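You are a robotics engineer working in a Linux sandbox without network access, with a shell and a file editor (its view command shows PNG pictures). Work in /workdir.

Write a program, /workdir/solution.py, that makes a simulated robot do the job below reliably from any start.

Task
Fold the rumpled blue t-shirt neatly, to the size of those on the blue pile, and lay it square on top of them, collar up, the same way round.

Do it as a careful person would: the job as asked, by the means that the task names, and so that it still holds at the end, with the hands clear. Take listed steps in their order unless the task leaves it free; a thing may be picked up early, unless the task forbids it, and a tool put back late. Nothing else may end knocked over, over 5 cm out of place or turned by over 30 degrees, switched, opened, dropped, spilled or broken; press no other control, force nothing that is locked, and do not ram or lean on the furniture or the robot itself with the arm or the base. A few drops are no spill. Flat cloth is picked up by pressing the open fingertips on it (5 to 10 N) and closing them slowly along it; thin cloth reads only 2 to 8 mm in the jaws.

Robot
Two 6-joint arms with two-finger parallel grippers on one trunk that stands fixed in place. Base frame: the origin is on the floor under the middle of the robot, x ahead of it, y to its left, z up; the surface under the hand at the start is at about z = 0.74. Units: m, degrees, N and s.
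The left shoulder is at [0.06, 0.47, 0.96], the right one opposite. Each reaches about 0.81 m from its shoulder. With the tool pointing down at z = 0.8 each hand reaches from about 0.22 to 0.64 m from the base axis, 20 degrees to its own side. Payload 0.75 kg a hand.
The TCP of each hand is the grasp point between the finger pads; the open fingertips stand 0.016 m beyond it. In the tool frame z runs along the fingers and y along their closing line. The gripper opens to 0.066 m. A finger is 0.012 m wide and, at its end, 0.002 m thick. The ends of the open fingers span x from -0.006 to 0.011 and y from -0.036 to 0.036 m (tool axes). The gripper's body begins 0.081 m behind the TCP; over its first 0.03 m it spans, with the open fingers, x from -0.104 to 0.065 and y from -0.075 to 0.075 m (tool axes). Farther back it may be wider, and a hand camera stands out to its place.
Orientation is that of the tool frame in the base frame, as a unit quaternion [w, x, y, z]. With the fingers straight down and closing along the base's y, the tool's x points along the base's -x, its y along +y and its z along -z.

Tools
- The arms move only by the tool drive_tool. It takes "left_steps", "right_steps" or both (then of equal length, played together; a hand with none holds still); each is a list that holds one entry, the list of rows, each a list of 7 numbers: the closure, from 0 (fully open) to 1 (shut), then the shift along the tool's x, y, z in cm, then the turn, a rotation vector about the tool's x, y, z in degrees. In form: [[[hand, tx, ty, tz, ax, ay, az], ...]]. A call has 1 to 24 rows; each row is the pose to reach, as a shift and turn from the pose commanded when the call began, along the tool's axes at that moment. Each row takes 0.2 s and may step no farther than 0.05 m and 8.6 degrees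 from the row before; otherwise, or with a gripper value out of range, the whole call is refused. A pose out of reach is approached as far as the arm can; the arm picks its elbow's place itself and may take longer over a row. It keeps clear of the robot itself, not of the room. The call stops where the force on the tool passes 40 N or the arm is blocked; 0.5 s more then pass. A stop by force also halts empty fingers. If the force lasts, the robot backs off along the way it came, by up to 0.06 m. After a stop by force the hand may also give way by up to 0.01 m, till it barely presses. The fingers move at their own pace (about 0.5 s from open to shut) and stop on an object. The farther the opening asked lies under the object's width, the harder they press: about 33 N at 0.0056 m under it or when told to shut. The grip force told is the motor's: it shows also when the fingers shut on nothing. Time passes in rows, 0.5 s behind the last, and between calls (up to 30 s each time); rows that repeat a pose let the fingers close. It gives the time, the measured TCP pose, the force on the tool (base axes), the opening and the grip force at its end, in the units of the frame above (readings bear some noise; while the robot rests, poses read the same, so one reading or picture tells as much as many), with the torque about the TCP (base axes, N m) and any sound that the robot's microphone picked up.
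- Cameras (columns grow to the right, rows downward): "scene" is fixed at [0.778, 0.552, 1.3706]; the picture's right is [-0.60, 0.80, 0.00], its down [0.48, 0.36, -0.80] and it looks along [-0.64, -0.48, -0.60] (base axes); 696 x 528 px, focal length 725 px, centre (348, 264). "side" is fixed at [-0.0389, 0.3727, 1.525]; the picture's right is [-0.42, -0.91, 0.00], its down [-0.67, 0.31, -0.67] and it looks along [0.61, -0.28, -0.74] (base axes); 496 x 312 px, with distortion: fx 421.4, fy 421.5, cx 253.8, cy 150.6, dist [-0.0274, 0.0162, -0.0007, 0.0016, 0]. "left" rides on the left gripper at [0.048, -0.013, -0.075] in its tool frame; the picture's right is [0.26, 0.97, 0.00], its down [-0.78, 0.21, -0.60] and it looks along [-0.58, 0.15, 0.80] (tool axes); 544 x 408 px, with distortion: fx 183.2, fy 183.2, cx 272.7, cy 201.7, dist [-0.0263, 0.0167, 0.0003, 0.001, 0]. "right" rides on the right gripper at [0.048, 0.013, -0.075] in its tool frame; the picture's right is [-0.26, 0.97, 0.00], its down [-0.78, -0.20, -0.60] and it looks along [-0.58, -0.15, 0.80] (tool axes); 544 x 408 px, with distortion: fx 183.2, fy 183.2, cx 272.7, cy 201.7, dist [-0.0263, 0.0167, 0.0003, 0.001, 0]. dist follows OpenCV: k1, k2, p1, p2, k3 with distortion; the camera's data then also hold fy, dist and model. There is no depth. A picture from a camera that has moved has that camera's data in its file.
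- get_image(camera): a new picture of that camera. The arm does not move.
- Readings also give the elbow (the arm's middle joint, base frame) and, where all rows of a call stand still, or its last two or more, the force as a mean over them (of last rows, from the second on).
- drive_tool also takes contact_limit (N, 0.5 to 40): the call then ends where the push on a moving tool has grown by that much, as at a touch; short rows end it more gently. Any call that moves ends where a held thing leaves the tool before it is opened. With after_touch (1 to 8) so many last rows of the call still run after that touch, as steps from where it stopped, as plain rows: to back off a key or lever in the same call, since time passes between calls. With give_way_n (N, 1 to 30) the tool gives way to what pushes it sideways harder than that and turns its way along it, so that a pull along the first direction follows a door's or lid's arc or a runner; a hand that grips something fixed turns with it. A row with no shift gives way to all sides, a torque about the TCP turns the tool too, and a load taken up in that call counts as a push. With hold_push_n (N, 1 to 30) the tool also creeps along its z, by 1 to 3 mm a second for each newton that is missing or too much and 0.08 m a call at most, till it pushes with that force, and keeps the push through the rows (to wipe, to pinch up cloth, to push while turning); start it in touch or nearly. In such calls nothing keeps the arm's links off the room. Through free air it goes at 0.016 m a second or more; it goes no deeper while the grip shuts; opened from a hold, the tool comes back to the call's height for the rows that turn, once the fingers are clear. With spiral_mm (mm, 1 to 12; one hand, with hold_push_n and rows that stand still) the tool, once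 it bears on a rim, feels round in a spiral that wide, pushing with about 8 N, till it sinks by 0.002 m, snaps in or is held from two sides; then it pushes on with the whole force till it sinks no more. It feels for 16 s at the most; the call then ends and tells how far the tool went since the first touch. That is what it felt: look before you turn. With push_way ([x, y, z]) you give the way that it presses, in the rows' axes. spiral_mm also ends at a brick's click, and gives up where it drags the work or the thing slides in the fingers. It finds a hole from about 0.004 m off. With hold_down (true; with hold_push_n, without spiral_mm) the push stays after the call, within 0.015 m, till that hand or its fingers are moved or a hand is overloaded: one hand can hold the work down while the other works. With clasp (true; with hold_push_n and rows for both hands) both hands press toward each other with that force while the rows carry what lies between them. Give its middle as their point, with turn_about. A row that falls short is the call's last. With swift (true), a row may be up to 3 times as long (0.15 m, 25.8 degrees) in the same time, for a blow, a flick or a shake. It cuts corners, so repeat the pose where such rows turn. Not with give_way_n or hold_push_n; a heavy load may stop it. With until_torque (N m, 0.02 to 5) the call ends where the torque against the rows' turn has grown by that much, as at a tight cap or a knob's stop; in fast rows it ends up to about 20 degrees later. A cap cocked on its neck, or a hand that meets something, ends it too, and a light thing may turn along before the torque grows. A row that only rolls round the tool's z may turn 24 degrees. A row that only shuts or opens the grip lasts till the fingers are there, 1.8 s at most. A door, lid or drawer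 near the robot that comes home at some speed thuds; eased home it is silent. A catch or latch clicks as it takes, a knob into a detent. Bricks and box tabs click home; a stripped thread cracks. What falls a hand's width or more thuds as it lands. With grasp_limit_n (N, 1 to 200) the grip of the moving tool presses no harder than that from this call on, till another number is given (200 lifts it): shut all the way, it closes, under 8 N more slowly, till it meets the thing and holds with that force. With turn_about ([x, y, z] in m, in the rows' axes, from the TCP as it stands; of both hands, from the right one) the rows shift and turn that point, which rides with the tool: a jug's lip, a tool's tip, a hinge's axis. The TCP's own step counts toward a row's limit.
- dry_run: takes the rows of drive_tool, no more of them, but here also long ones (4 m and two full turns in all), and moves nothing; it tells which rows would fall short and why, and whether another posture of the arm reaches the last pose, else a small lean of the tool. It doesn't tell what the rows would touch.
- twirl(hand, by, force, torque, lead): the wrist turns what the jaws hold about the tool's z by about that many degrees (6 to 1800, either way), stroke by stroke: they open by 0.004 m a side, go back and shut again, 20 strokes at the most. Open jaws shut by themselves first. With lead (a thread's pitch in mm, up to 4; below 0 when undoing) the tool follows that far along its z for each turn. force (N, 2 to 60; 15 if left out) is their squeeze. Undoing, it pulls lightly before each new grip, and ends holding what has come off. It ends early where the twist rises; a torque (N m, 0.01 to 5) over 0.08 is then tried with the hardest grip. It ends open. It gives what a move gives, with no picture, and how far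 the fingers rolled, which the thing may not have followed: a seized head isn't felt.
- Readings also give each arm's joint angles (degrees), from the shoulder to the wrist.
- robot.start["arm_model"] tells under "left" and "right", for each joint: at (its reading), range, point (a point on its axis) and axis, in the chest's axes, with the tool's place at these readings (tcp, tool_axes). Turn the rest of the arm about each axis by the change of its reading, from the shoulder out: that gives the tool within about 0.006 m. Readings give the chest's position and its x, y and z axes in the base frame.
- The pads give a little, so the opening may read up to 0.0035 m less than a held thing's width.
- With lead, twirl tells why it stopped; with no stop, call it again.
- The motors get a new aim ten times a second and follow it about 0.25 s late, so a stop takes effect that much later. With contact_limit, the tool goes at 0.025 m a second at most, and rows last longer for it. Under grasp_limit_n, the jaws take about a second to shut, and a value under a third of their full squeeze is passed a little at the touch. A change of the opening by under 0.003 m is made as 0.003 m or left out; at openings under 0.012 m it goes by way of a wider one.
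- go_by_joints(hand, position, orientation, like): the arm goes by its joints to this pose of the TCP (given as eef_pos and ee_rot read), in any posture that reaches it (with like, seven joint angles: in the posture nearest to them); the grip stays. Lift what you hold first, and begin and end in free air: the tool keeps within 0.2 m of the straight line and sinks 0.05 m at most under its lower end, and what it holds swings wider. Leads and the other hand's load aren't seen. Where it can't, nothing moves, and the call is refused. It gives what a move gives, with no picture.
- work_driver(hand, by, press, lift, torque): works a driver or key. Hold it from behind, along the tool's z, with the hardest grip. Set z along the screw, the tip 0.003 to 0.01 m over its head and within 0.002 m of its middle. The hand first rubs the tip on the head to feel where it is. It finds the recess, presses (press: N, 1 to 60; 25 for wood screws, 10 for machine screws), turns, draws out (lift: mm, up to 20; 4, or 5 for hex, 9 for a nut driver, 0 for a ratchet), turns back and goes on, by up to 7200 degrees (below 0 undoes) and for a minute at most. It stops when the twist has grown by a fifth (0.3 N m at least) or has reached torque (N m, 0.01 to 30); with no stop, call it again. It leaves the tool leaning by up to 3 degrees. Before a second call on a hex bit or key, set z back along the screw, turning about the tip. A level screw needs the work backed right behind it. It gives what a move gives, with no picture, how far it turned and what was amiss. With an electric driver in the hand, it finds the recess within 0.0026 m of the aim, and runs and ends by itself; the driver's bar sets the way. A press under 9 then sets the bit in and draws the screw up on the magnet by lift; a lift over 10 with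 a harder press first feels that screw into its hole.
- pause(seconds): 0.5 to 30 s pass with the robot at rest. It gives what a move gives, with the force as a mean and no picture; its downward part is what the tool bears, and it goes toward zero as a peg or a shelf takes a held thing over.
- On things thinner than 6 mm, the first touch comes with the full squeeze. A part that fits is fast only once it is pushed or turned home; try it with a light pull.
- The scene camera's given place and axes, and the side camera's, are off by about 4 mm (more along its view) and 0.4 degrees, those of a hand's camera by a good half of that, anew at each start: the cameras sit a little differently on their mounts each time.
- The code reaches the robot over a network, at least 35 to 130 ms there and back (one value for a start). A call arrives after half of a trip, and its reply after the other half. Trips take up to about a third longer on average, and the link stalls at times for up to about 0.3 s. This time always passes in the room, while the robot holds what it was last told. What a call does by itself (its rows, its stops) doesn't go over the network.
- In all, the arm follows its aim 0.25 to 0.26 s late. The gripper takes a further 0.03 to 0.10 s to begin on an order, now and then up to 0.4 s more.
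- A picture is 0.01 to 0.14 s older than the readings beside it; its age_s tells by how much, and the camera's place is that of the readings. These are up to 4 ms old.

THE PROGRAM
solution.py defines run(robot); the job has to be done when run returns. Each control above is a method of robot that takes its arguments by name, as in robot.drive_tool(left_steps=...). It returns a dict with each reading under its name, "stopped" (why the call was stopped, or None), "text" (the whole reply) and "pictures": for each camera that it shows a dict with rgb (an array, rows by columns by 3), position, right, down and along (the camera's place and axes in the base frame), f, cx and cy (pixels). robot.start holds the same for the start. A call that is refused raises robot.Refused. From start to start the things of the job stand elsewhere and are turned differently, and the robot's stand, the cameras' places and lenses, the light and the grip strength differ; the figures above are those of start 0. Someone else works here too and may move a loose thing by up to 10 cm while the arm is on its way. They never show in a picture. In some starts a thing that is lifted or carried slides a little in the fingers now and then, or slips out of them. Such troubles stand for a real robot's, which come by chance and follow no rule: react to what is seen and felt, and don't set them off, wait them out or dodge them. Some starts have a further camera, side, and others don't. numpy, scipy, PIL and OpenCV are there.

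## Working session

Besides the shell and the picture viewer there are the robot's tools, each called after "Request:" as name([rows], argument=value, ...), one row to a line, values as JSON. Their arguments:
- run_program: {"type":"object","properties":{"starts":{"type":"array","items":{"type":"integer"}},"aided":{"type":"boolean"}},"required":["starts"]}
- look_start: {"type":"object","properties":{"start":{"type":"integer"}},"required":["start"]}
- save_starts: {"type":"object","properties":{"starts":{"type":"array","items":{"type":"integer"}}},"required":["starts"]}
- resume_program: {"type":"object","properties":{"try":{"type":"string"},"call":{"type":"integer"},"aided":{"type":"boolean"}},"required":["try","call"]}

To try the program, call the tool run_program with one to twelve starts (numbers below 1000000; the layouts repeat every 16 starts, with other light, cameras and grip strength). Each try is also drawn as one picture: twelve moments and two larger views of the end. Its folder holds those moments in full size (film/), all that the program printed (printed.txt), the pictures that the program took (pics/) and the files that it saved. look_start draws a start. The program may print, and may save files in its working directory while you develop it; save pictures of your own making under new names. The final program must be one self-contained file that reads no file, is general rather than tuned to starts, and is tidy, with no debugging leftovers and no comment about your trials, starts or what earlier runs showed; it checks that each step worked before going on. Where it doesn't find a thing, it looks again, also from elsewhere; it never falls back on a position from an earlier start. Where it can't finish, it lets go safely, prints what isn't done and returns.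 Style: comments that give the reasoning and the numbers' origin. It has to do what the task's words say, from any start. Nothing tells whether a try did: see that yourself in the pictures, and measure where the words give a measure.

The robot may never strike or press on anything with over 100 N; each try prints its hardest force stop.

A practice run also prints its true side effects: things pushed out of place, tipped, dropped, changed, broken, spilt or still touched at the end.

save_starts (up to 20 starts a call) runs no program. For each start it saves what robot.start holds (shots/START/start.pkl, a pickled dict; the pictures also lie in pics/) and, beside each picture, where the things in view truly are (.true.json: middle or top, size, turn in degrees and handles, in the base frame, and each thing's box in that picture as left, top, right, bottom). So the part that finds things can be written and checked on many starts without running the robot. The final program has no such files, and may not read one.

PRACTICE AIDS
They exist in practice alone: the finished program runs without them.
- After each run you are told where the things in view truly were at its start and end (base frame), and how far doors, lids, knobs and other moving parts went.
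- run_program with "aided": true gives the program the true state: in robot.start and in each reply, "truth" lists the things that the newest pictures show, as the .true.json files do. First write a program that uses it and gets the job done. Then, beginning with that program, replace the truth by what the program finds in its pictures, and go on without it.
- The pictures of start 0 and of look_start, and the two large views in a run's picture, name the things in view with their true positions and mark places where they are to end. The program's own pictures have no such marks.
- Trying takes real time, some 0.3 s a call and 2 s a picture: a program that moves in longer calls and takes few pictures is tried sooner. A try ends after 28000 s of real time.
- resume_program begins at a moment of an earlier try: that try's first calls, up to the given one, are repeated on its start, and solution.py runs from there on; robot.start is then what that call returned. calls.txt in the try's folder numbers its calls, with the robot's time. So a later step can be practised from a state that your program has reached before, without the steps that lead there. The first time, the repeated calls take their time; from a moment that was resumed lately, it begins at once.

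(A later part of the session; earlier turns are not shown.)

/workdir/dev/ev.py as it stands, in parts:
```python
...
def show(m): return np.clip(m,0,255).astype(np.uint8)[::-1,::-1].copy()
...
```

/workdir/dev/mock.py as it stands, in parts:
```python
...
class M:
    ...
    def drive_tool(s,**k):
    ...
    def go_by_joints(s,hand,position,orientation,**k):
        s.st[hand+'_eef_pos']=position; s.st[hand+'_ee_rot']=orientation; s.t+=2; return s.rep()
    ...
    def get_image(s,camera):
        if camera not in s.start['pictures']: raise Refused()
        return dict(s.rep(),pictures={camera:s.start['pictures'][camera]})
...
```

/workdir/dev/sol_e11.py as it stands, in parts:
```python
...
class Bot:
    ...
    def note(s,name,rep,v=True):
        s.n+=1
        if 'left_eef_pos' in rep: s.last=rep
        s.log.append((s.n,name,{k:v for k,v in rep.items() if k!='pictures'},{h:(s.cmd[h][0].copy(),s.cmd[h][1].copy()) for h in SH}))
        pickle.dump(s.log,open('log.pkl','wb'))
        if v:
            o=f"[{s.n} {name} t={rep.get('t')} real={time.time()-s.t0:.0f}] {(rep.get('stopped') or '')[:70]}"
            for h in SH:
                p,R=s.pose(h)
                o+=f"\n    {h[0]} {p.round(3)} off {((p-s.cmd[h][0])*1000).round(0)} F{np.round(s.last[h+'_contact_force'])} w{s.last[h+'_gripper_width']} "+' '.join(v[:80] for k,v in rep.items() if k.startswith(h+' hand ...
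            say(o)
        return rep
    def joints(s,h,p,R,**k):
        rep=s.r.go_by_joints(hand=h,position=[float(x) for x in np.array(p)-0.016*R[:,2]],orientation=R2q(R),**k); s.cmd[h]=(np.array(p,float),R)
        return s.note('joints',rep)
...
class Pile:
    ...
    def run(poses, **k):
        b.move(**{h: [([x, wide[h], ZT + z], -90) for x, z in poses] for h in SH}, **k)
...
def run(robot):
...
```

```bash
mkdir -p /workdir/src; cd /workdir/src; cat > a_head.py <<'E'
"""Folds the rumpled blue t-shirt and lays it on the blue pile.

Cloth is shaped here by hanging it from two grips and laying it down, as its own weight smooths it:

1. Lifted by a hem corner and a sleeve, the shirt is drawn out flat, which lays the other shoulder open.
2. Hung by both shoulders, it is laid down hem first and doubled back: it is folded in half, front up.
3. The pile is pushed round, since the left hand does not reach it where it stands.
4. Hung by the fold (its "foot"), the shirt drops its collar open and gets the pile's length.
5. Hung by the line of its right-hand fold, it is laid on the pile with both sides doubled under.
6. The pile is pushed back to its place.

Before each step the hand cameras look at the table, and what they show decides which step is due.
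Units are metres and degrees. "Tip" is the point between the fingertips.
"""
from collections import namedtuple

import cv2
import numpy as np
from scipy import ndimage
from scipy.optimize import least_squares
from scipy.spatial.transform import Rotation

# The robot and the table, from the task's figures.
TABLE_Z = 0.74
SIDE = {'left': 1, 'right': -1}
SHOULDER = {hand: np.array([0.06, 0.47 * side, 0.96]) for hand, side in SIDE.items()}
TIP = 0.016                 # from the TCP to the fingertips
FULL_GAP = 0.066
UPPER_ARM, FOREARM, HAND = 0.306, 0.300, 0.216      # from the arm model; HAND ends at the tips
STRETCH = 0.795             # the three in line, less what keeps the elbow off its stop
NEAREST_X = 0.275           # nearer than this, a hand on the table meets the robot's platform

# The flat shirt as measured from above: (up, left) from the middle between the two tips of its collar.
SHIRT_LENGTH = 0.672
NECKLINE = np.array([(-0.023, 0.0), (-0.019, 0.04), (0.0, 0.07), (-0.019, 0.10), (-0.054, 0.20), (-0.125, 0.38)])
PRINT = np.array([(-0.145, 0.0), (-0.234, 0.0565), (-0.234, -0.0565), (-0.145, 0.0)])    # the yellow triangle

# The grid of all views from above; it covers the table with a margin.
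CELL = 0.002
GRID_ORIGIN = np.array([0.10, -0.64])
GRID = GRID_ORIGIN + CELL * np.moveaxis(np.indices((450, 720)), 0, -1)


class Setback(Exception):
    """A step has not worked; a fresh look may show how to go on."""


# ---------------------------------------------------------------------------------------------- geometry

def unit(angle):
    return np.stack([np.cos(np.radians(angle)), np.sin(np.radians(angle))], -1)


def heading(vector):
    return float(np.degrees(np.arctan2(vector[1], vector[0])))


def spin(vectors, angle):
    vectors, (cos, sin) = np.asarray(vectors, float), np.moveaxis(unit(angle), -1, 0)
    return np.stack([cos * vectors[..., 0] - sin * vectors[..., 1], sin * vectors[..., 0] + cos * vectors[..., 1]], -1)


def turn(rotation_vector):
    return Rotation.from_rotvec(np.radians(rotation_vector)).as_matrix()


def rotation_vector(matrix):
    return np.degrees(Rotation.from_matrix(matrix).as_rotvec())


def raised(points, z):
    points = np.asarray(points, float)
    return np.concatenate([points, np.full(points.shape[:-1] + (1,), z)], -1)


class Frame:
    """A place and a heading on the table. For a shirt, `up` points to the collar and `left` to the left of that."""

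    def __init__(self, origin, angle):
        self.origin, self.angle = np.array(origin, float), float(angle)

    def at(self, up, left):
        return self.origin + spin(np.stack(np.broadcast_arrays(up, left), -1), self.angle)

    def own(self, points):
        return spin(points - self.origin, -self.angle)


E
cat > b_arms.py <<'E'
# -------------------------------------------------------------------------------------------------- arms

# A waypoint; a part left out stays as it is. `rows` is the least number of 0.2 s rows taken to get there.
Way = namedtuple('Way', 'tip axes gap rows', defaults=(None, None, None, 1))


def tool(yaw, lean=0, toward=None):
    """Tool axes: fingers down and closing across `yaw`, then leaned to point `toward` a heading."""
    x, y = unit(yaw if toward is None else toward)
    return turn([lean * y, -lean * x, 0]) @ turn([0, 0, yaw]) @ np.diag([-1.0, 1.0, -1.0])


def bearing(hand, point):
    return heading(np.asarray(point)[:2] - SHOULDER[hand][:2])


def slack(hand, tip, pointing):
    """The room left to the arm's limits for each way of pointing: degrees of a joint, or 2 mm steps of stretch."""
    wrist = tip - HAND * pointing - SHOULDER[hand]
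    out, far = np.linalg.norm(wrist[:, :2], axis=1), np.linalg.norm(wrist, axis=1)
    bend = np.arccos(np.clip((UPPER_ARM ** 2 + far ** 2 - FOREARM ** 2) / (2 * UPPER_ARM * far), -1, 1))
    upper = np.arctan2(out, wrist[:, 2]) - bend
    elbow = UPPER_ARM * np.c_[wrist[:, :2] * (np.sin(upper) / out)[:, None], np.cos(upper)]
    pitch = np.arccos(np.clip(np.sum((wrist - elbow) * pointing, 1) / FOREARM, -1, 1))
    # The upper arm stops 81 degrees from the vertical, the wrist 126 degrees from the forearm's line.
    return np.minimum.reduce([(0.6 - far) * 500, 81.3 - np.degrees(upper), 126 - np.degrees(pitch)])


def reaching(hand, tip, axes, toward=None, room=5):
    """The axes leaned outward (or `toward` a heading) no more than the arm needs to get there."""
    x, y = unit(bearing(hand, tip) if toward is None else toward)
    leaned = turn(np.arange(110)[:, None] * [y, -x, 0]) @ axes
    return leaned[np.argmax(np.minimum(slack(hand, np.asarray(tip), leaned[:, :, 2]), room))]


class Arms:
    """Drives the hands by tip poses in the base frame and watches that they keep what they hold."""

    def __init__(self, robot):
        self.robot, self.reading = robot, robot.start
        self.aim = {hand: self.pose(hand) for hand in SIDE}
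        self.gap = {hand: min(self.width(hand), FULL_GAP) for hand in SIDE}
        self.holding = set()
        self.adrift = set()     # hands whose commanded pose is known only roughly, after a stop or a press

    def pose(self, hand):
        axes = Rotation.from_quat(np.roll(self.reading[hand + '_ee_rot'], -1)).as_matrix()
        return np.array(self.reading[hand + '_eef_pos']) + TIP * axes[:, 2], axes

    def tip(self, hand):
        return self.pose(hand)[0]

    def width(self, hand):
        return self.reading[hand + '_gripper_width']

    def lag(self, hand):
        """How far the soft joints have left the tip from its aim."""
        return np.clip(self.tip(hand) - self.aim[hand][0], -0.04, 0.04)

    def empty(self, hand):
        return self.width(hand) < 0.001     # one layer of cloth reads 2 mm or more

    def drive(self, paths, **options):
        """One call with rows of (tip, axes, gap) for each hand. Tells whether all rows were run."""
        steps = {}
        for hand, path in paths.items():
            start, start_axes = self.aim[hand]
            steps[hand + '_steps'] = [[
                np.r_[np.clip(1 - gap / FULL_GAP, 0, 1),
                      100 * start_axes.T @ (tip - start - TIP * (axes - start_axes)[:, 2]),
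                      rotation_vector(start_axes.T @ axes)].tolist() for tip, axes, gap in path]]
        self.reading = self.robot.drive_tool(**steps, **options)
        stopped = self.reading['stopped'] or ''
        whole = not stopped and 'out of reach' not in self.reading['text']
        for hand, path in paths.items():
            self.aim[hand] = path[-1][:2] if whole else self.pose(hand)
            self.gap[hand] = path[-1][2]
        if options or not whole:
            self.adrift |= set(paths)
        lost = {hand for hand in self.holding if self.empty(hand)}
        if lost:
            self.holding -= lost
            raise Setback('the shirt has left the %s hand' % ' and the '.join(sorted(lost)))
        if stopped and 'left the tool' not in stopped:      # that is also told of cloth that shifts in the jaws
            raise Setback(stopped)
        return whole

    def rows(self, ways, step, offset, lean):
        """Straight rows through the waypoints, within the limits of 0.05 m and 8.6 degrees a row."""
        paths = {hand: [(*self.aim[hand], self.gap[hand])] for hand in ways}
        for stage in zip(*ways.values()):
            ends, count = {}, 1
            for hand, way in zip(ways, stage):
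                tip, axes, gap = paths[hand][-1]
                goal = tip if way.tip is None else np.array(way.tip) - offset * self.lag(hand)
                arm = goal - SHOULDER[hand]
                goal = SHOULDER[hand] + arm * min(1, STRETCH / np.linalg.norm(arm))
                goal_axes = axes if way.axes is None else way.axes
                if lean and way.tip is not None:
                    goal_axes = reaching(hand, goal, goal_axes)
                swing = rotation_vector(axes.T @ goal_axes)
                ends[hand] = goal - tip, swing, 0 if way.gap is None else way.gap - gap
                count = max(count, way.rows, np.linalg.norm(goal - tip) / step, np.linalg.norm(swing) / 8)
            for hand, (shift, swing, opening) in ends.items():
                tip, axes, gap = paths[hand][-1]
                paths[hand] += [(tip + share * shift, axes @ turn(share * swing), gap + share * opening)
                                for share in np.linspace(0, 1, int(np.ceil(count)) + 1)[1:]]
        return {hand: path[1:] for hand, path in paths.items()}

    def move(self, ways, step=0.045, offset=False, lean=True):
        """Runs the hands together through their waypoints; with `offset` they aim off by their present lag."""
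        paths = self.rows(ways, step, offset, lean)
        for first in range(0, len(next(iter(paths.values()))), 24):
            part = {hand: path[first:first + 24] for hand, path in paths.items()}
            if self.drive(part):
                continue
            rest = self.rows({hand: [Way(*path[-1])] for hand, path in part.items()}, step, False, False)
            self.drive({hand: path[:24] for hand, path in rest.items()})
            for hand, path in part.items():
                if np.linalg.norm(self.aim[hand][0] - path[-1][0]) > 0.03:
                    raise Setback('the %s hand does not reach its place' % hand)
                if first + 24 < len(paths[hand]):
                    self.aim[hand] = path[-1][:2]

    def follow(self, ways, step=0.025):
        """Like move, but truer: joint friction keeps its sign along a path, so each leg makes up for the last one's lag."""
        for stage in zip(*ways.values()):
            self.move({hand: [way] for hand, way in zip(ways, stage)}, step, offset=True)

    def anchor(self, hand):
        """Makes the commanded pose known again: rows are relative to it, while this call is absolute."""
        if hand in self.adrift:
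            tip, axes = self.aim[hand]
            self.reading = self.robot.go_by_joints(
                hand=hand, position=(tip - TIP * axes[:, 2]).tolist(),
                orientation=np.roll(Rotation.from_matrix(axes).as_quat(), 1).tolist(),
                like=list(self.reading[hand + '_joint angles']))
            self.adrift.discard(hand)

    def close_on_table(self, hands, rows):
        """Presses the open fingertips down with 6 N (the task advises 5 to 10) and shuts them over so many rows."""
        down = np.mean([-self.aim[hand][1][2] for hand in hands], 0)
        paths = self.rows({hand: [Way(rows=5), Way(gap=0, rows=rows)] for hand in hands}, 1, False, False)
        if self.drive(paths, hold_push_n=6, push_way=(down / np.linalg.norm(down)).tolist()):
            for hand in hands:      # the press has taken the aim some 14 mm under the table
                tip, axes = self.aim[hand]
                self.aim[hand] = np.r_[tip[:2], self.tip(hand)[2] - 0.014], axes
        else:
            self.move({hand: [Way(self.aim[hand][0] - [0, 0, 0.006], gap=0)] for hand in hands}, lean=False)

    def release(self, away):
        """Opens the hands just enough to free the cloth, then takes each up and by its (x, y) away."""
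        self.holding -= set(away)
        self.move({hand: [Way(gap=0.03), Way(self.aim[hand][0] + [*shift, 0.025], rows=2),
                          Way(self.aim[hand][0] + [*shift, 0.115])] for hand, shift in away.items()})


E
cat > c_see.py <<'E'
# ------------------------------------------------------------------------------------------------ seeing

class View:
    """A hand camera's picture, sorted into cloth, print and what the fingers hide.

    The hand truly points some degrees from where it is read. `error` is that turn about the TCP; it stays
    nearly the same in the axes of the wrist (the tool without its roll), so one look helps the next.
    """

    def __init__(self, picture, hand, tip, axes, wrist_error):
        self.hand = hand
        self.place = np.array(picture['position'], float)
        self.axes = np.array([picture['right'], picture['down'], picture['along']], float).T
        self.lens = np.array([[picture['f'], 0, picture['cx']],
                              [0, picture.get('fy', picture['f']), picture['cy']], [0, 0, 1]], float)
        self.dist = np.array(picture.get('dist', [0] * 5), float)
        self.pivot = tip - TIP * axes[:, 2]
        forward = np.cross([*unit(bearing(hand, tip - HAND * axes[:, 2]) + 90), 0], axes[:, 2])
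        forward /= np.linalg.norm(forward)
        self.wrist = np.array([forward, np.cross(axes[:, 2], forward), axes[:, 2]]).T
        self.error = self.wrist @ wrist_error
        self.rgb = cv2.GaussianBlur(picture['rgb'].astype(np.float32), (0, 0), 0.8) + 1
        self.sort_pixels()

    def pose(self, error=None):
        fix = turn(self.error if error is None else error)
        return self.pivot + fix @ (self.place - self.pivot), fix @ self.axes

    def rays(self, pixels):
        flat = cv2.undistortPoints(np.array(pixels, np.float64).reshape(-1, 1, 2), self.lens, self.dist)[:, 0]
        return raised(flat, 1.0)

    def on_table(self, rays):
        place, axes = self.pose()
        way = rays @ axes.T
        return place[:2] + way[:, :2] * ((TABLE_Z - place[2]) / np.minimum(way[:, 2], -1e-3))[:, None]

    def project(self, points):
        """Pixels by OpenCV's lens model; points far outside the field of view land off the picture."""
        place, axes = self.pose()
        local = (points - place) @ axes
        x, y = (local[..., i] / np.maximum(local[..., 2], 1e-6) for i in (0, 1))
        r2 = np.minimum(x * x + y * y, 5)
        k1, k2, p1, p2, k3 = self.dist
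        k = 1 + r2 * (k1 + r2 * (k2 + r2 * k3))
        u = (x * k + 2 * p1 * x * y + p2 * (r2 + 2 * x * x)) * self.lens[0, 0] + self.lens[0, 2]
        v = (y * k + p1 * (r2 + 2 * y * y) + 2 * p2 * x * y) * self.lens[1, 1] + self.lens[1, 2]
        return np.where((r2 < 5)[..., None], np.stack([u, v], -1), -99).astype(np.float32)

    def sample(self, image, points):
        return cv2.remap(image.astype(np.float32), self.project(points), None, cv2.INTER_LINEAR)

    def sort_pixels(self):
        # The white table gives the camera's brightness and colour cast.
        seen = self.sample(self.rgb, raised(GRID[100:375:5, 95:595:5], TABLE_Z)).reshape(-1, 3)
        seen = seen[seen.min(1) > 0.5] if (seen.min(1) > 0.5).any() else self.rgb.reshape(-1, 3)
        level = seen.min(1)
        white = np.median(seen[level >= 0.85 * np.percentile(level, 95)], 0)
        red, green, blue = np.moveaxis(self.rgb / white, -1, 0)
        self.light = (red + green + blue) / 3
        self.blueness = (blue - red) / (blue + red)     # 0 on the table, about 0.3 on the shirts
        self.print = (self.blueness < -0.15) & (green > 0.6)
        # The black fingers rise from the picture's lower edge to a wedge about its middle.
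        dark = ndimage.binary_opening((blue < 0.42) & ((self.blueness < 0.22) | (blue < 0.2)), np.ones((5, 5)))
        v, u = np.indices(red.shape)
        side, down = np.abs(u - self.lens[0, 2]) / self.lens[0, 0], (v - self.lens[1, 2]) / self.lens[1, 1]
        dark &= down > np.maximum(-0.32 + 0.2 * side, 2.0 * (side - 0.95))
        self.hidden = ndimage.binary_dilation(np.maximum.accumulate(dark, 0), iterations=4)
        self.cloth = ((self.blueness > 0.15) | self.print) & ~self.hidden

    def rim_pixels(self):
        """Sub-pixel points where the plain table top ends, and the directions in which it gets brighter."""
        level = np.log(cv2.GaussianBlur(self.light, (0, 0), 1.0))
        du, dv = (cv2.Sobel(level, cv2.CV_32F, *order) / 8 for order in ((1, 0), (0, 1)))
        slope = np.hypot(du, dv)
        taken = ndimage.binary_dilation(self.cloth, iterations=4) | self.hidden
        plain = (np.abs(self.blueness) < 0.08) & (self.light > 0.6) & ~taken
        bright = slope[plain & (self.light > 0.85)]
        grain = max(0.008, 3.5 * np.median(bright)) if len(bright) else 0.008
        labels, _ = ndimage.label(ndimage.binary_opening(plain & (slope < grain), np.ones((3, 3))))
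        u, v = self.project(raised(GRID[140:350:5, 120:570:5], TABLE_Z)).reshape(-1, 2).astype(int).T
        inside = (u >= 0) & (v >= 0) & (u < level.shape[1]) & (v < level.shape[0])
        votes = np.bincount(labels[v[inside], u[inside]], minlength=1)
        top = np.isin(labels, [label for label in np.nonzero(votes >= 8)[0] if label])
        v, u = np.nonzero((slope > grain) & ~taken & ndimage.binary_dilation(top, iterations=7))
        pixels, here = np.c_[u, v].astype(float), slope[v, u]
        inward = np.c_[du[v, u], dv[v, u]] / here[:, None]

        def at(image, steps):
            return ndimage.map_coordinates(image, (pixels + steps * inward)[:, ::-1].T, order=1)
        ahead, behind = at(slope, 1), at(slope, -1)
        keep = (here > ahead) & (here >= behind) & (np.maximum(at(top * 1.0, 5), at(top * 1.0, 8)) > 0.5)
        peak = 0.5 * (ahead - behind) / np.maximum(2 * here - ahead - behind, 1e-9)
        return (pixels + inward * peak[:, None])[keep], inward[keep]

    def table_edges(self):
        """Rays to each straight edge of the table that shows: {(base axis, outward sign): rays}."""
        pixels, inward = self.rim_pixels()
        if len(pixels) < 30:
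            return {}
        rays = self.rays(pixels)
        spots = self.on_table(rays)
        normals = spin(self.on_table(self.rays(pixels + spin(inward, 90))) - spots, 90)
        normals *= (np.sign(np.sum(normals * (spots - self.on_table(self.rays(pixels + inward))), 1))
                    / (np.linalg.norm(normals, axis=1) + 1e-9))[:, None]
        edges, chance = {}, np.random.default_rng(0)
        for axis, sign, low, high in ((0, -1, 0.1, 0.42), (0, 1, 0.72, 1.3), (1, -1, -0.95, -0.35), (1, 1, 0.45, 1.0)):
            chosen = rays[(sign * normals[:, axis] > 0.9) & (spots[:, axis] > low) & (spots[:, axis] < high)]
            if len(chosen) >= 30:       # the line through two of them that most others lie on
                lines = np.cross(*chosen[chance.integers(len(chosen), size=(2, 300))])
                lines /= np.linalg.norm(lines[:, :2], axis=1)[:, None] + 1e-12
                near = (np.abs(lines @ chosen.T) * self.lens[0, 0] < 0.8) & (np.abs(lines).sum(1) > 0.5)[:, None]
                best = near[np.argmax(near.sum(1))]
                if best.sum() >= 30:
                    edges[axis, sign] = chosen[best]
        return edges


def calibrate(views, table, doubt):
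    """Turns the views, by about `doubt` degrees, so that the table's edges come out square and in one place.

    `table` holds the edges' coordinates; those that it lacks are found along the way.
    """
    edges = [view.table_edges() for view in views]
    pairs = [(index, side) for index, found in enumerate(edges) for side in found]
    new = sorted({side for _, side in pairs} - set(table))
    prior = np.concatenate([view.error for view in views])

    def misfit(values, index, side):
        """Pixels between the edge as seen and as it should show."""
        where = table[side] if side in table else values[len(prior) + new.index(side)]
        place, axes = views[index].pose(values[3 * index:3 * index + 3])
        line = np.cross([where, where, TABLE_Z] - place, np.eye(3)[1 - side[0]]) @ axes
        return edges[index][side][::3] @ line / np.linalg.norm(line[:2]) * views[index].lens[0, 0]

    def misfits(values):
        return np.concatenate([(values[:len(prior)] - prior) / doubt] + [misfit(values, *pair) for pair in pairs])

    first = np.r_[prior, [np.median(np.concatenate([view.on_table(found[side])[:, side[0]]
                                                    for view, found in zip(views, edges) if side in found]))
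                          for side in new]]
    while True:
        values = least_squares(misfits, first, loss='soft_l1').x
        spread = [np.sqrt(np.mean(misfit(values, *pair) ** 2)) for pair in pairs]
        if max(spread, default=0) < 3:
            break
        pairs.pop(int(np.argmax(spread)))       # that line was something else in the room
    for index, view in enumerate(views):
        view.error = values[3 * index:3 * index + 3]
    table.update(zip(new, values[len(prior):]))


class Plan:
    """The table from above, true for things at height z.

    `cloth` and `print` are +1 on these, -1 beside them and 0 where no view shows the table.
    """

    def __init__(self, views, z, table):
        points, total, weight = raised(GRID, z), 0, 1e-9
        for view in views:
            seen = view.sample(np.dstack([view.cloth, view.print, ~view.hidden]), points)
            way = points - view.pose()[0]
            # Steep views count most, as a wrong height or tilt shifts them least.
            share = (way[..., 2] ** 2 / np.sum(way ** 2, -1)) ** 3
            share *= np.minimum(ndimage.distance_transform_edt(seen[..., 2] > 0.99) / 10, 1)
            total, weight = total + share[..., None] * (2 * seen[..., :2] - 1), weight + share
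        # Blue things beyond the table are none of the job; cloth may hang a little over the near edges.
        inside = ((GRID > [table[0, -1] - 0.02, table[1, -1] - 0.03]) & (GRID < [table[0, 1] - 0.03, table[1, 1]])).all(-1)
        self.cloth, self.print = np.moveaxis(total * (inside / weight)[..., None], -1, 0)


def read(field, points):
    return ndimage.map_coordinates(field, np.moveaxis((points - GRID_ORIGIN) / CELL, -1, 0), order=1).astype(np.float32)


def window(field, frame, low, high):
    """The field in a frame's own axes, between two corners given in cells."""
    return read(field, frame.at(*CELL * np.mgrid[low[0]:high[0] + 1, low[1]:high[1] + 1]))


def locate(field, line, guess, reach, swing, depth=0.016):
    """Fits an outline, the thing on its left, within `reach` and `swing` of a guess.

    Gives the frame and the score: 1 if the field is +1 for `depth` inside the line and -1 as far outside.
    """
    low, high = np.floor((line.min(0) - depth) / CELL).astype(int), np.ceil((line.max(0) + depth) / CELL).astype(int)
    cells = CELL * np.moveaxis(np.mgrid[low[0]:high[0] + 1, low[1]:high[1] + 1], 0, -1)
    pattern, nearest = np.zeros(cells.shape[:2], np.float32), np.full(cells.shape[:2], depth)
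    for start, end in zip(line, line[1:]):
        along, across = np.moveaxis(Frame(start, heading(end - start)).own(cells), -1, 0)
        beside = (along >= 0) & (along <= np.linalg.norm(end - start)) & (np.abs(across) < nearest)
        pattern[beside], nearest[beside] = np.clip(across[beside] / CELL, -1, 1), np.abs(across[beside])

    def best(frame, margin):
        scores = cv2.matchTemplate(window(field, frame, low - margin, high + margin), pattern, cv2.TM_CCORR)
        cell = np.unravel_index(np.argmax(scores), scores.shape)
        return Frame(frame.at(*CELL * (np.array(cell) - margin)), frame.angle), scores.max() / np.abs(pattern).sum()

    frame, _ = max((best(Frame(guess.origin, guess.angle + angle), round(reach / CELL))
                    for angle in np.linspace(-swing, swing, swing + 1)), key=lambda found: found[1])
    return max((best(Frame(frame.origin, frame.angle + angle), 5) for angle in np.linspace(-2, 2, 9)),
               key=lambda found: found[1])


def drift(plan, close, spot):
    """The shift that takes the plan round a spot to where a close view shows it, and how well they then agree."""
    radius, margin = np.array([45, 45]), 15     # cells: 9 cm are compared, at shifts of up to 3 cm
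    near = np.exp(-np.sum((CELL * np.mgrid[-45:46, -45:46]) ** 2, 0) / (2 * 0.035 ** 2))
    seen = window(close.cloth, Frame(spot, 0), -radius, radius) * near.astype(np.float32)
    expected = window(plan.cloth, Frame(spot, 0), -radius - margin, radius + margin)
    agreement = 1 + (cv2.matchTemplate(expected, seen, cv2.TM_CCORR)
                     - cv2.matchTemplate(np.abs(expected), np.abs(seen), cv2.TM_CCORR)) / (np.abs(seen).sum() + 1e-9)
    shifts = -CELL * np.moveaxis(np.mgrid[-margin:margin + 1, -margin:margin + 1], 0, -1)
    # Along a straight edge all shifts agree alike; a small toll on their length picks the shortest.
    cell = np.unravel_index(np.argmax(agreement - 40 * np.sum(shifts ** 2, -1)), agreement.shape)
    return shifts[cell], agreement[cell]


def patches(mask):
    """The connected parts of a mask that are large enough for a shirt, largest first."""
    labels, _ = ndimage.label(ndimage.binary_fill_holes(ndimage.binary_opening(mask, iterations=2)))
    areas = np.bincount(labels.ravel()) * CELL ** 2
    return [labels == label for label in np.argsort(-areas) if label and areas[label] > 0.02]


def extreme(points, angle):
    reach = points @ unit(angle)
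    return points[reach > reach.max() - 0.002].mean(0)


class Eyes:
    """Takes the hand cameras round the table."""

    # Two places for each hand (tip, axes) whose views together hold the whole table and its four edges.
    POSTS = {'left': [([0.36, 0.33, 1.13], tool(-15)), ([0.45, 0.30, 1.20], tool(-15, 20, 0))],
             'right': [([0.36, -0.14, 1.10], tool(15, 5, 50)), ([0.45, -0.14, 1.18], tool(15, 24, 25))]}

    def __init__(self, arms):
        self.arms = arms
        self.table = {}
        self.wrist_error = {hand: np.zeros(3) for hand in SIDE}

    def view(self, hand):
        picture = self.arms.robot.get_image(camera=hand)['pictures'][hand]
        return View(picture, hand, *self.arms.pose(hand), self.wrist_error[hand])

    def survey(self, posts=None):
        """Views from each post in turn. The fingers are shut, as they then hide least."""
        posts, arms, views = posts or self.POSTS, self.arms, []
        for stage in zip(*posts.values()):
            # Each hand first rises clear of what lies on the table.
            arms.move({hand: [Way(np.maximum(arms.aim[hand][0], [-1, -1, TABLE_Z + 0.14])), Way(tip, axes, 0)]
                       for hand, (tip, axes) in zip(posts, stage)})
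            for hand in posts:
                arms.anchor(hand)
            views += [self.view(hand) for hand in posts]
        known = len(self.table) == 4
        calibrate(views, self.table, 0.7 if known else 3.0)
        if len(self.table) < 4:
            raise Setback("the table's edges were not all seen")
        if not known:
            self.wrist_error = {hand: np.mean([view.wrist.T @ view.error for view in views if view.hand == hand], 0)
                                for hand in SIDE}
        return views

    def plan(self, views, z):
        return Plan(views, z, self.table)


E
```

```text
(no output)
```

```bash
cd /workdir; ls; ls src dev runs | head -150; cat src/a_head.py src/b_arms.py
```

```text
dev
pics
runs
shots
solution.py
src
start0
dev:
build.sh
cal.py
e1.py
e10.py
e11.py
e2.py
e3.py
e4.py
e5.py
e6.py
e7.py
e8.py
e9.py
ev.py
ev2.py
ev3.py
feat.py
fin.py
geo.py
grip0.py
hang.py
hov.py
laid.py
last.py
lib0.py
lib1.py
lib2.py
lib3.py
m0.png
m1.png
m2.png
m3.png
mock.py
mont.py
mos.py
multi.py
pile.py
push.py
push2.py
pz.py
sc.py
see.py
seq.py
shape.py
sheet.py
sol_e11.py
t1.py
tab.py
tv.py
v.png
v2.png
zoom.py

runs:
002_start0
003_start2
003_start3
003_start4
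003_start7
004_start0
004_start11
004_start14
004_start15
004_start2
004_start3
004_start4
004_start5
004_start6
004_start7
004_start8
004_start9
005_start0
005_start11
005_start14
005_start15
005_start2
005_start3
005_start4
005_start5
005_start6
005_start7
005_start8
005_start9
006_start0
006_start11
006_start14
006_start15
006_start2
006_start3
006_start4
006_start5
006_start6
006_start7
006_start8
006_start9
007_start0
007_start11
007_start14
007_start15
007_start2
007_start3
007_start4
007_start5
007_start6
007_start7
007_start8
007_start9
008_start0
008_start15
008_start5
008_start8
009_start0
009_start11
009_start14
009_start15
009_start2
009_start3
009_start4
009_start5
009_start6
009_start7
009_start8
009_start9
010_start4
011_start0
011_start11
011_start14
011_start15
011_start2
011_start3
011_start4
011_start5
011_start6
011_start7
011_start8
011_start9
012_start0
012_start11
012_start14
012_start15
012_start2
012_start3
012_start4
012_start5
012_start6
012_start7
012_start8
012_start9
013_start100
"""Folds the rumpled blue t-shirt and lays it on the blue pile.

Cloth is shaped here by hanging it from two grips and laying it down, as its own weight smooths it:

1. Lifted by a hem corner and a sleeve, the shirt is drawn out flat, which lays the other shoulder open.
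2. Hung by both shoulders, it is laid down hem first and doubled back: it is folded in half, front up.
3. The pile is pushed round, since the left hand does not reach it where it stands.
4. Hung by the fold (its "foot"), the shirt drops its collar open and gets the pile's length.
5. Hung by the line of its right-hand fold, it is laid on the pile with both sides doubled under.
6. The pile is pushed back to its place.

Before each step the hand cameras look at the table, and what they show decides which step is due.
Units are metres and degrees. "Tip" is the point between the fingertips.
"""
from collections import namedtuple

import cv2
import numpy as np
from scipy import ndimage
from scipy.optimize import least_squares
from scipy.spatial.transform import Rotation

# The robot and the table, from the task's figures.
TABLE_Z = 0.74
SIDE = {'left': 1, 'right': -1}
SHOULDER = {hand: np.array([0.06, 0.47 * side, 0.96]) for hand, side in SIDE.items()}
TIP = 0.016                 # from the TCP to the fingertips
FULL_GAP = 0.066
UPPER_ARM, FOREARM, HAND = 0.306, 0.300, 0.216      # from the arm model; HAND ends at the tips
STRETCH = 0.795             # the three in line, less what keeps the elbow off its stop
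NEAREST_X = 0.275           # nearer than this, a hand on the table meets the robot's platform

# The flat shirt as measured from above: (up, left) from the middle between the two tips of its collar.
SHIRT_LENGTH = 0.672
NECKLINE = np.array([(-0.023, 0.0), (-0.019, 0.04), (0.0, 0.07), (-0.019, 0.10), (-0.054, 0.20), (-0.125, 0.38)])
PRINT = np.array([(-0.145, 0.0), (-0.234, 0.0565), (-0.234, -0.0565), (-0.145, 0.0)])    # the yellow triangle

# The grid of all views from above; it covers the table with a margin.
CELL = 0.002
GRID_ORIGIN = np.array([0.10, -0.64])
GRID = GRID_ORIGIN + CELL * np.moveaxis(np.indices((450, 720)), 0, -1)


class Setback(Exception):
    """A step has not worked; a fresh look may show how to go on."""


# ---------------------------------------------------------------------------------------------- geometry

def unit(angle):
    return np.stack([np.cos(np.radians(angle)), np.sin(np.radians(angle))], -1)


def heading(vector):
    return float(np.degrees(np.arctan2(vector[1], vector[0])))


def spin(vectors, angle):
    vectors, (cos, sin) = np.asarray(vectors, float), np.moveaxis(unit(angle), -1, 0)
    return np.stack([cos * vectors[..., 0] - sin * vectors[..., 1], sin * vectors[..., 0] + cos * vectors[..., 1]], -1)


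def turn(rotation_vector):
    return Rotation.from_rotvec(np.radians(rotation_vector)).as_matrix()


def rotation_vector(matrix):
    return np.degrees(Rotation.from_matrix(matrix).as_rotvec())


def raised(points, z):
    points = np.asarray(points, float)
    return np.concatenate([points, np.full(points.shape[:-1] + (1,), z)], -1)


class Frame:
    """A place and a heading on the table. For a shirt, `up` points to the collar and `left` to the left of that."""

    def __init__(self, origin, angle):
        self.origin, self.angle = np.array(origin, float), float(angle)

    def at(self, up, left):
        return self.origin + spin(np.stack(np.broadcast_arrays(up, left), -1), self.angle)

    def own(self, points):
        return spin(points - self.origin, -self.angle)


# -------------------------------------------------------------------------------------------------- arms

# A waypoint; a part left out stays as it is. `rows` is the least number of 0.2 s rows taken to get there.
Way = namedtuple('Way', 'tip axes gap rows', defaults=(None, None, None, 1))


def tool(yaw, lean=0, toward=None):
    """Tool axes: fingers down and closing across `yaw`, then leaned to point `toward` a heading."""
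    x, y = unit(yaw if toward is None else toward)
    return turn([lean * y, -lean * x, 0]) @ turn([0, 0, yaw]) @ np.diag([-1.0, 1.0, -1.0])


def bearing(hand, point):
    return heading(np.asarray(point)[:2] - SHOULDER[hand][:2])


def slack(hand, tip, pointing):
    """The room left to the arm's limits for each way of pointing: degrees of a joint, or 2 mm steps of stretch."""
    wrist = tip - HAND * pointing - SHOULDER[hand]
    out, far = np.linalg.norm(wrist[:, :2], axis=1), np.linalg.norm(wrist, axis=1)
    bend = np.arccos(np.clip((UPPER_ARM ** 2 + far ** 2 - FOREARM ** 2) / (2 * UPPER_ARM * far), -1, 1))
    upper = np.arctan2(out, wrist[:, 2]) - bend
    elbow = UPPER_ARM * np.c_[wrist[:, :2] * (np.sin(upper) / out)[:, None], np.cos(upper)]
    pitch = np.arccos(np.clip(np.sum((wrist - elbow) * pointing, 1) / FOREARM, -1, 1))
    # The upper arm stops 81 degrees from the vertical, the wrist 126 degrees from the forearm's line.
    return np.minimum.reduce([(0.6 - far) * 500, 81.3 - np.degrees(upper), 126 - np.degrees(pitch)])


def reaching(hand, tip, axes, toward=None, room=5):
    """The axes leaned outward (or `toward` a heading) no more than the arm needs to get there."""
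    x, y = unit(bearing(hand, tip) if toward is None else toward)
    leaned = turn(np.arange(110)[:, None] * [y, -x, 0]) @ axes
    return leaned[np.argmax(np.minimum(slack(hand, np.asarray(tip), leaned[:, :, 2]), room))]


class Arms:
    """Drives the hands by tip poses in the base frame and watches that they keep what they hold."""

    def __init__(self, robot):
        self.robot, self.reading = robot, robot.start
        self.aim = {hand: self.pose(hand) for hand in SIDE}
        self.gap = {hand: min(self.width(hand), FULL_GAP) for hand in SIDE}
        self.holding = set()
        self.adrift = set()     # hands whose commanded pose is known only roughly, after a stop or a press

    def pose(self, hand):
        axes = Rotation.from_quat(np.roll(self.reading[hand + '_ee_rot'], -1)).as_matrix()
        return np.array(self.reading[hand + '_eef_pos']) + TIP * axes[:, 2], axes

    def tip(self, hand):
        return self.pose(hand)[0]

    def width(self, hand):
        return self.reading[hand + '_gripper_width']

    def lag(self, hand):
        """How far the soft joints have left the tip from its aim."""
        return np.clip(self.tip(hand) - self.aim[hand][0], -0.04, 0.04)

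    def empty(self, hand):
        return self.width(hand) < 0.001     # one layer of cloth reads 2 mm or more

    def drive(self, paths, **options):
        """One call with rows of (tip, axes, gap) for each hand. Tells whether all rows were run."""
        steps = {}
        for hand, path in paths.items():
            start, start_axes = self.aim[hand]
            steps[hand + '_steps'] = [[
                np.r_[np.clip(1 - gap / FULL_GAP, 0, 1),
                      100 * start_axes.T @ (tip - start - TIP * (axes - start_axes)[:, 2]),
                      rotation_vector(start_axes.T @ axes)].tolist() for tip, axes, gap in path]]
        self.reading = self.robot.drive_tool(**steps, **options)
        stopped = self.reading['stopped'] or ''
        whole = not stopped and 'out of reach' not in self.reading['text']
        for hand, path in paths.items():
            self.aim[hand] = path[-1][:2] if whole else self.pose(hand)
            self.gap[hand] = path[-1][2]
        if options or not whole:
            self.adrift |= set(paths)
        lost = {hand for hand in self.holding if self.empty(hand)}
        if lost:
            self.holding -= lost
            raise Setback('the shirt has left the %s hand' % ' and the '.join(sorted(lost)))
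        if stopped and 'left the tool' not in stopped:      # that is also told of cloth that shifts in the jaws
            raise Setback(stopped)
        return whole

    def rows(self, ways, step, offset, lean):
        """Straight rows through the waypoints, within the limits of 0.05 m and 8.6 degrees a row."""
        paths = {hand: [(*self.aim[hand], self.gap[hand])] for hand in ways}
        for stage in zip(*ways.values()):
            ends, count = {}, 1
            for hand, way in zip(ways, stage):
                tip, axes, gap = paths[hand][-1]
                goal = tip if way.tip is None else np.array(way.tip) - offset * self.lag(hand)
                arm = goal - SHOULDER[hand]
                goal = SHOULDER[hand] + arm * min(1, STRETCH / np.linalg.norm(arm))
                goal_axes = axes if way.axes is None else way.axes
                if lean and way.tip is not None:
                    goal_axes = reaching(hand, goal, goal_axes)
                swing = rotation_vector(axes.T @ goal_axes)
                ends[hand] = goal - tip, swing, 0 if way.gap is None else way.gap - gap
                count = max(count, way.rows, np.linalg.norm(goal - tip) / step, np.linalg.norm(swing) / 8)
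            for hand, (shift, swing, opening) in ends.items():
                tip, axes, gap = paths[hand][-1]
                paths[hand] += [(tip + share * shift, axes @ turn(share * swing), gap + share * opening)
                                for share in np.linspace(0, 1, int(np.ceil(count)) + 1)[1:]]
        return {hand: path[1:] for hand, path in paths.items()}

    def move(self, ways, step=0.045, offset=False, lean=True):
        """Runs the hands together through their waypoints; with `offset` they aim off by their present lag."""
        paths = self.rows(ways, step, offset, lean)
        for first in range(0, len(next(iter(paths.values()))), 24):
            part = {hand: path[first:first + 24] for hand, path in paths.items()}
            if self.drive(part):
                continue
            rest = self.rows({hand: [Way(*path[-1])] for hand, path in part.items()}, step, False, False)
            self.drive({hand: path[:24] for hand, path in rest.items()})
            for hand, path in part.items():
                if np.linalg.norm(self.aim[hand][0] - path[-1][0]) > 0.03:
                    raise Setback('the %s hand does not reach its place' % hand)
                if first + 24 < len(paths[hand]):
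                    self.aim[hand] = path[-1][:2]

    def follow(self, ways, step=0.025):
        """Like move, but truer: joint friction keeps its sign along a path, so each leg makes up for the last one's lag."""
        for stage in zip(*ways.values()):
            self.move({hand: [way] for hand, way in zip(ways, stage)}, step, offset=True)

    def anchor(self, hand):
        """Makes the commanded pose known again: rows are relative to it, while this call is absolute."""
        if hand in self.adrift:
            tip, axes = self.aim[hand]
            self.reading = self.robot.go_by_joints(
                hand=hand, position=(tip - TIP * axes[:, 2]).tolist(),
                orientation=np.roll(Rotation.from_matrix(axes).as_quat(), 1).tolist(),
                like=list(self.reading[hand + '_joint angles']))
            self.adrift.discard(hand)

    def close_on_table(self, hands, rows):
        """Presses the open fingertips down with 6 N (the task advises 5 to 10) and shuts them over so many rows."""
        down = np.mean([-self.aim[hand][1][2] for hand in hands], 0)
        paths = self.rows({hand: [Way(rows=5), Way(gap=0, rows=rows)] for hand in hands}, 1, False, False)
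        if self.drive(paths, hold_push_n=6, push_way=(down / np.linalg.norm(down)).tolist()):
            for hand in hands:      # the press has taken the aim some 14 mm under the table
                tip, axes = self.aim[hand]
                self.aim[hand] = np.r_[tip[:2], self.tip(hand)[2] - 0.014], axes
        else:
            self.move({hand: [Way(self.aim[hand][0] - [0, 0, 0.006], gap=0)] for hand in hands}, lean=False)

    def release(self, away):
        """Opens the hands just enough to free the cloth, then takes each up and by its (x, y) away."""
        self.holding -= set(away)
        self.move({hand: [Way(gap=0.03), Way(self.aim[hand][0] + [*shift, 0.025], rows=2),
                          Way(self.aim[hand][0] + [*shift, 0.115])] for hand, shift in away.items()})
```

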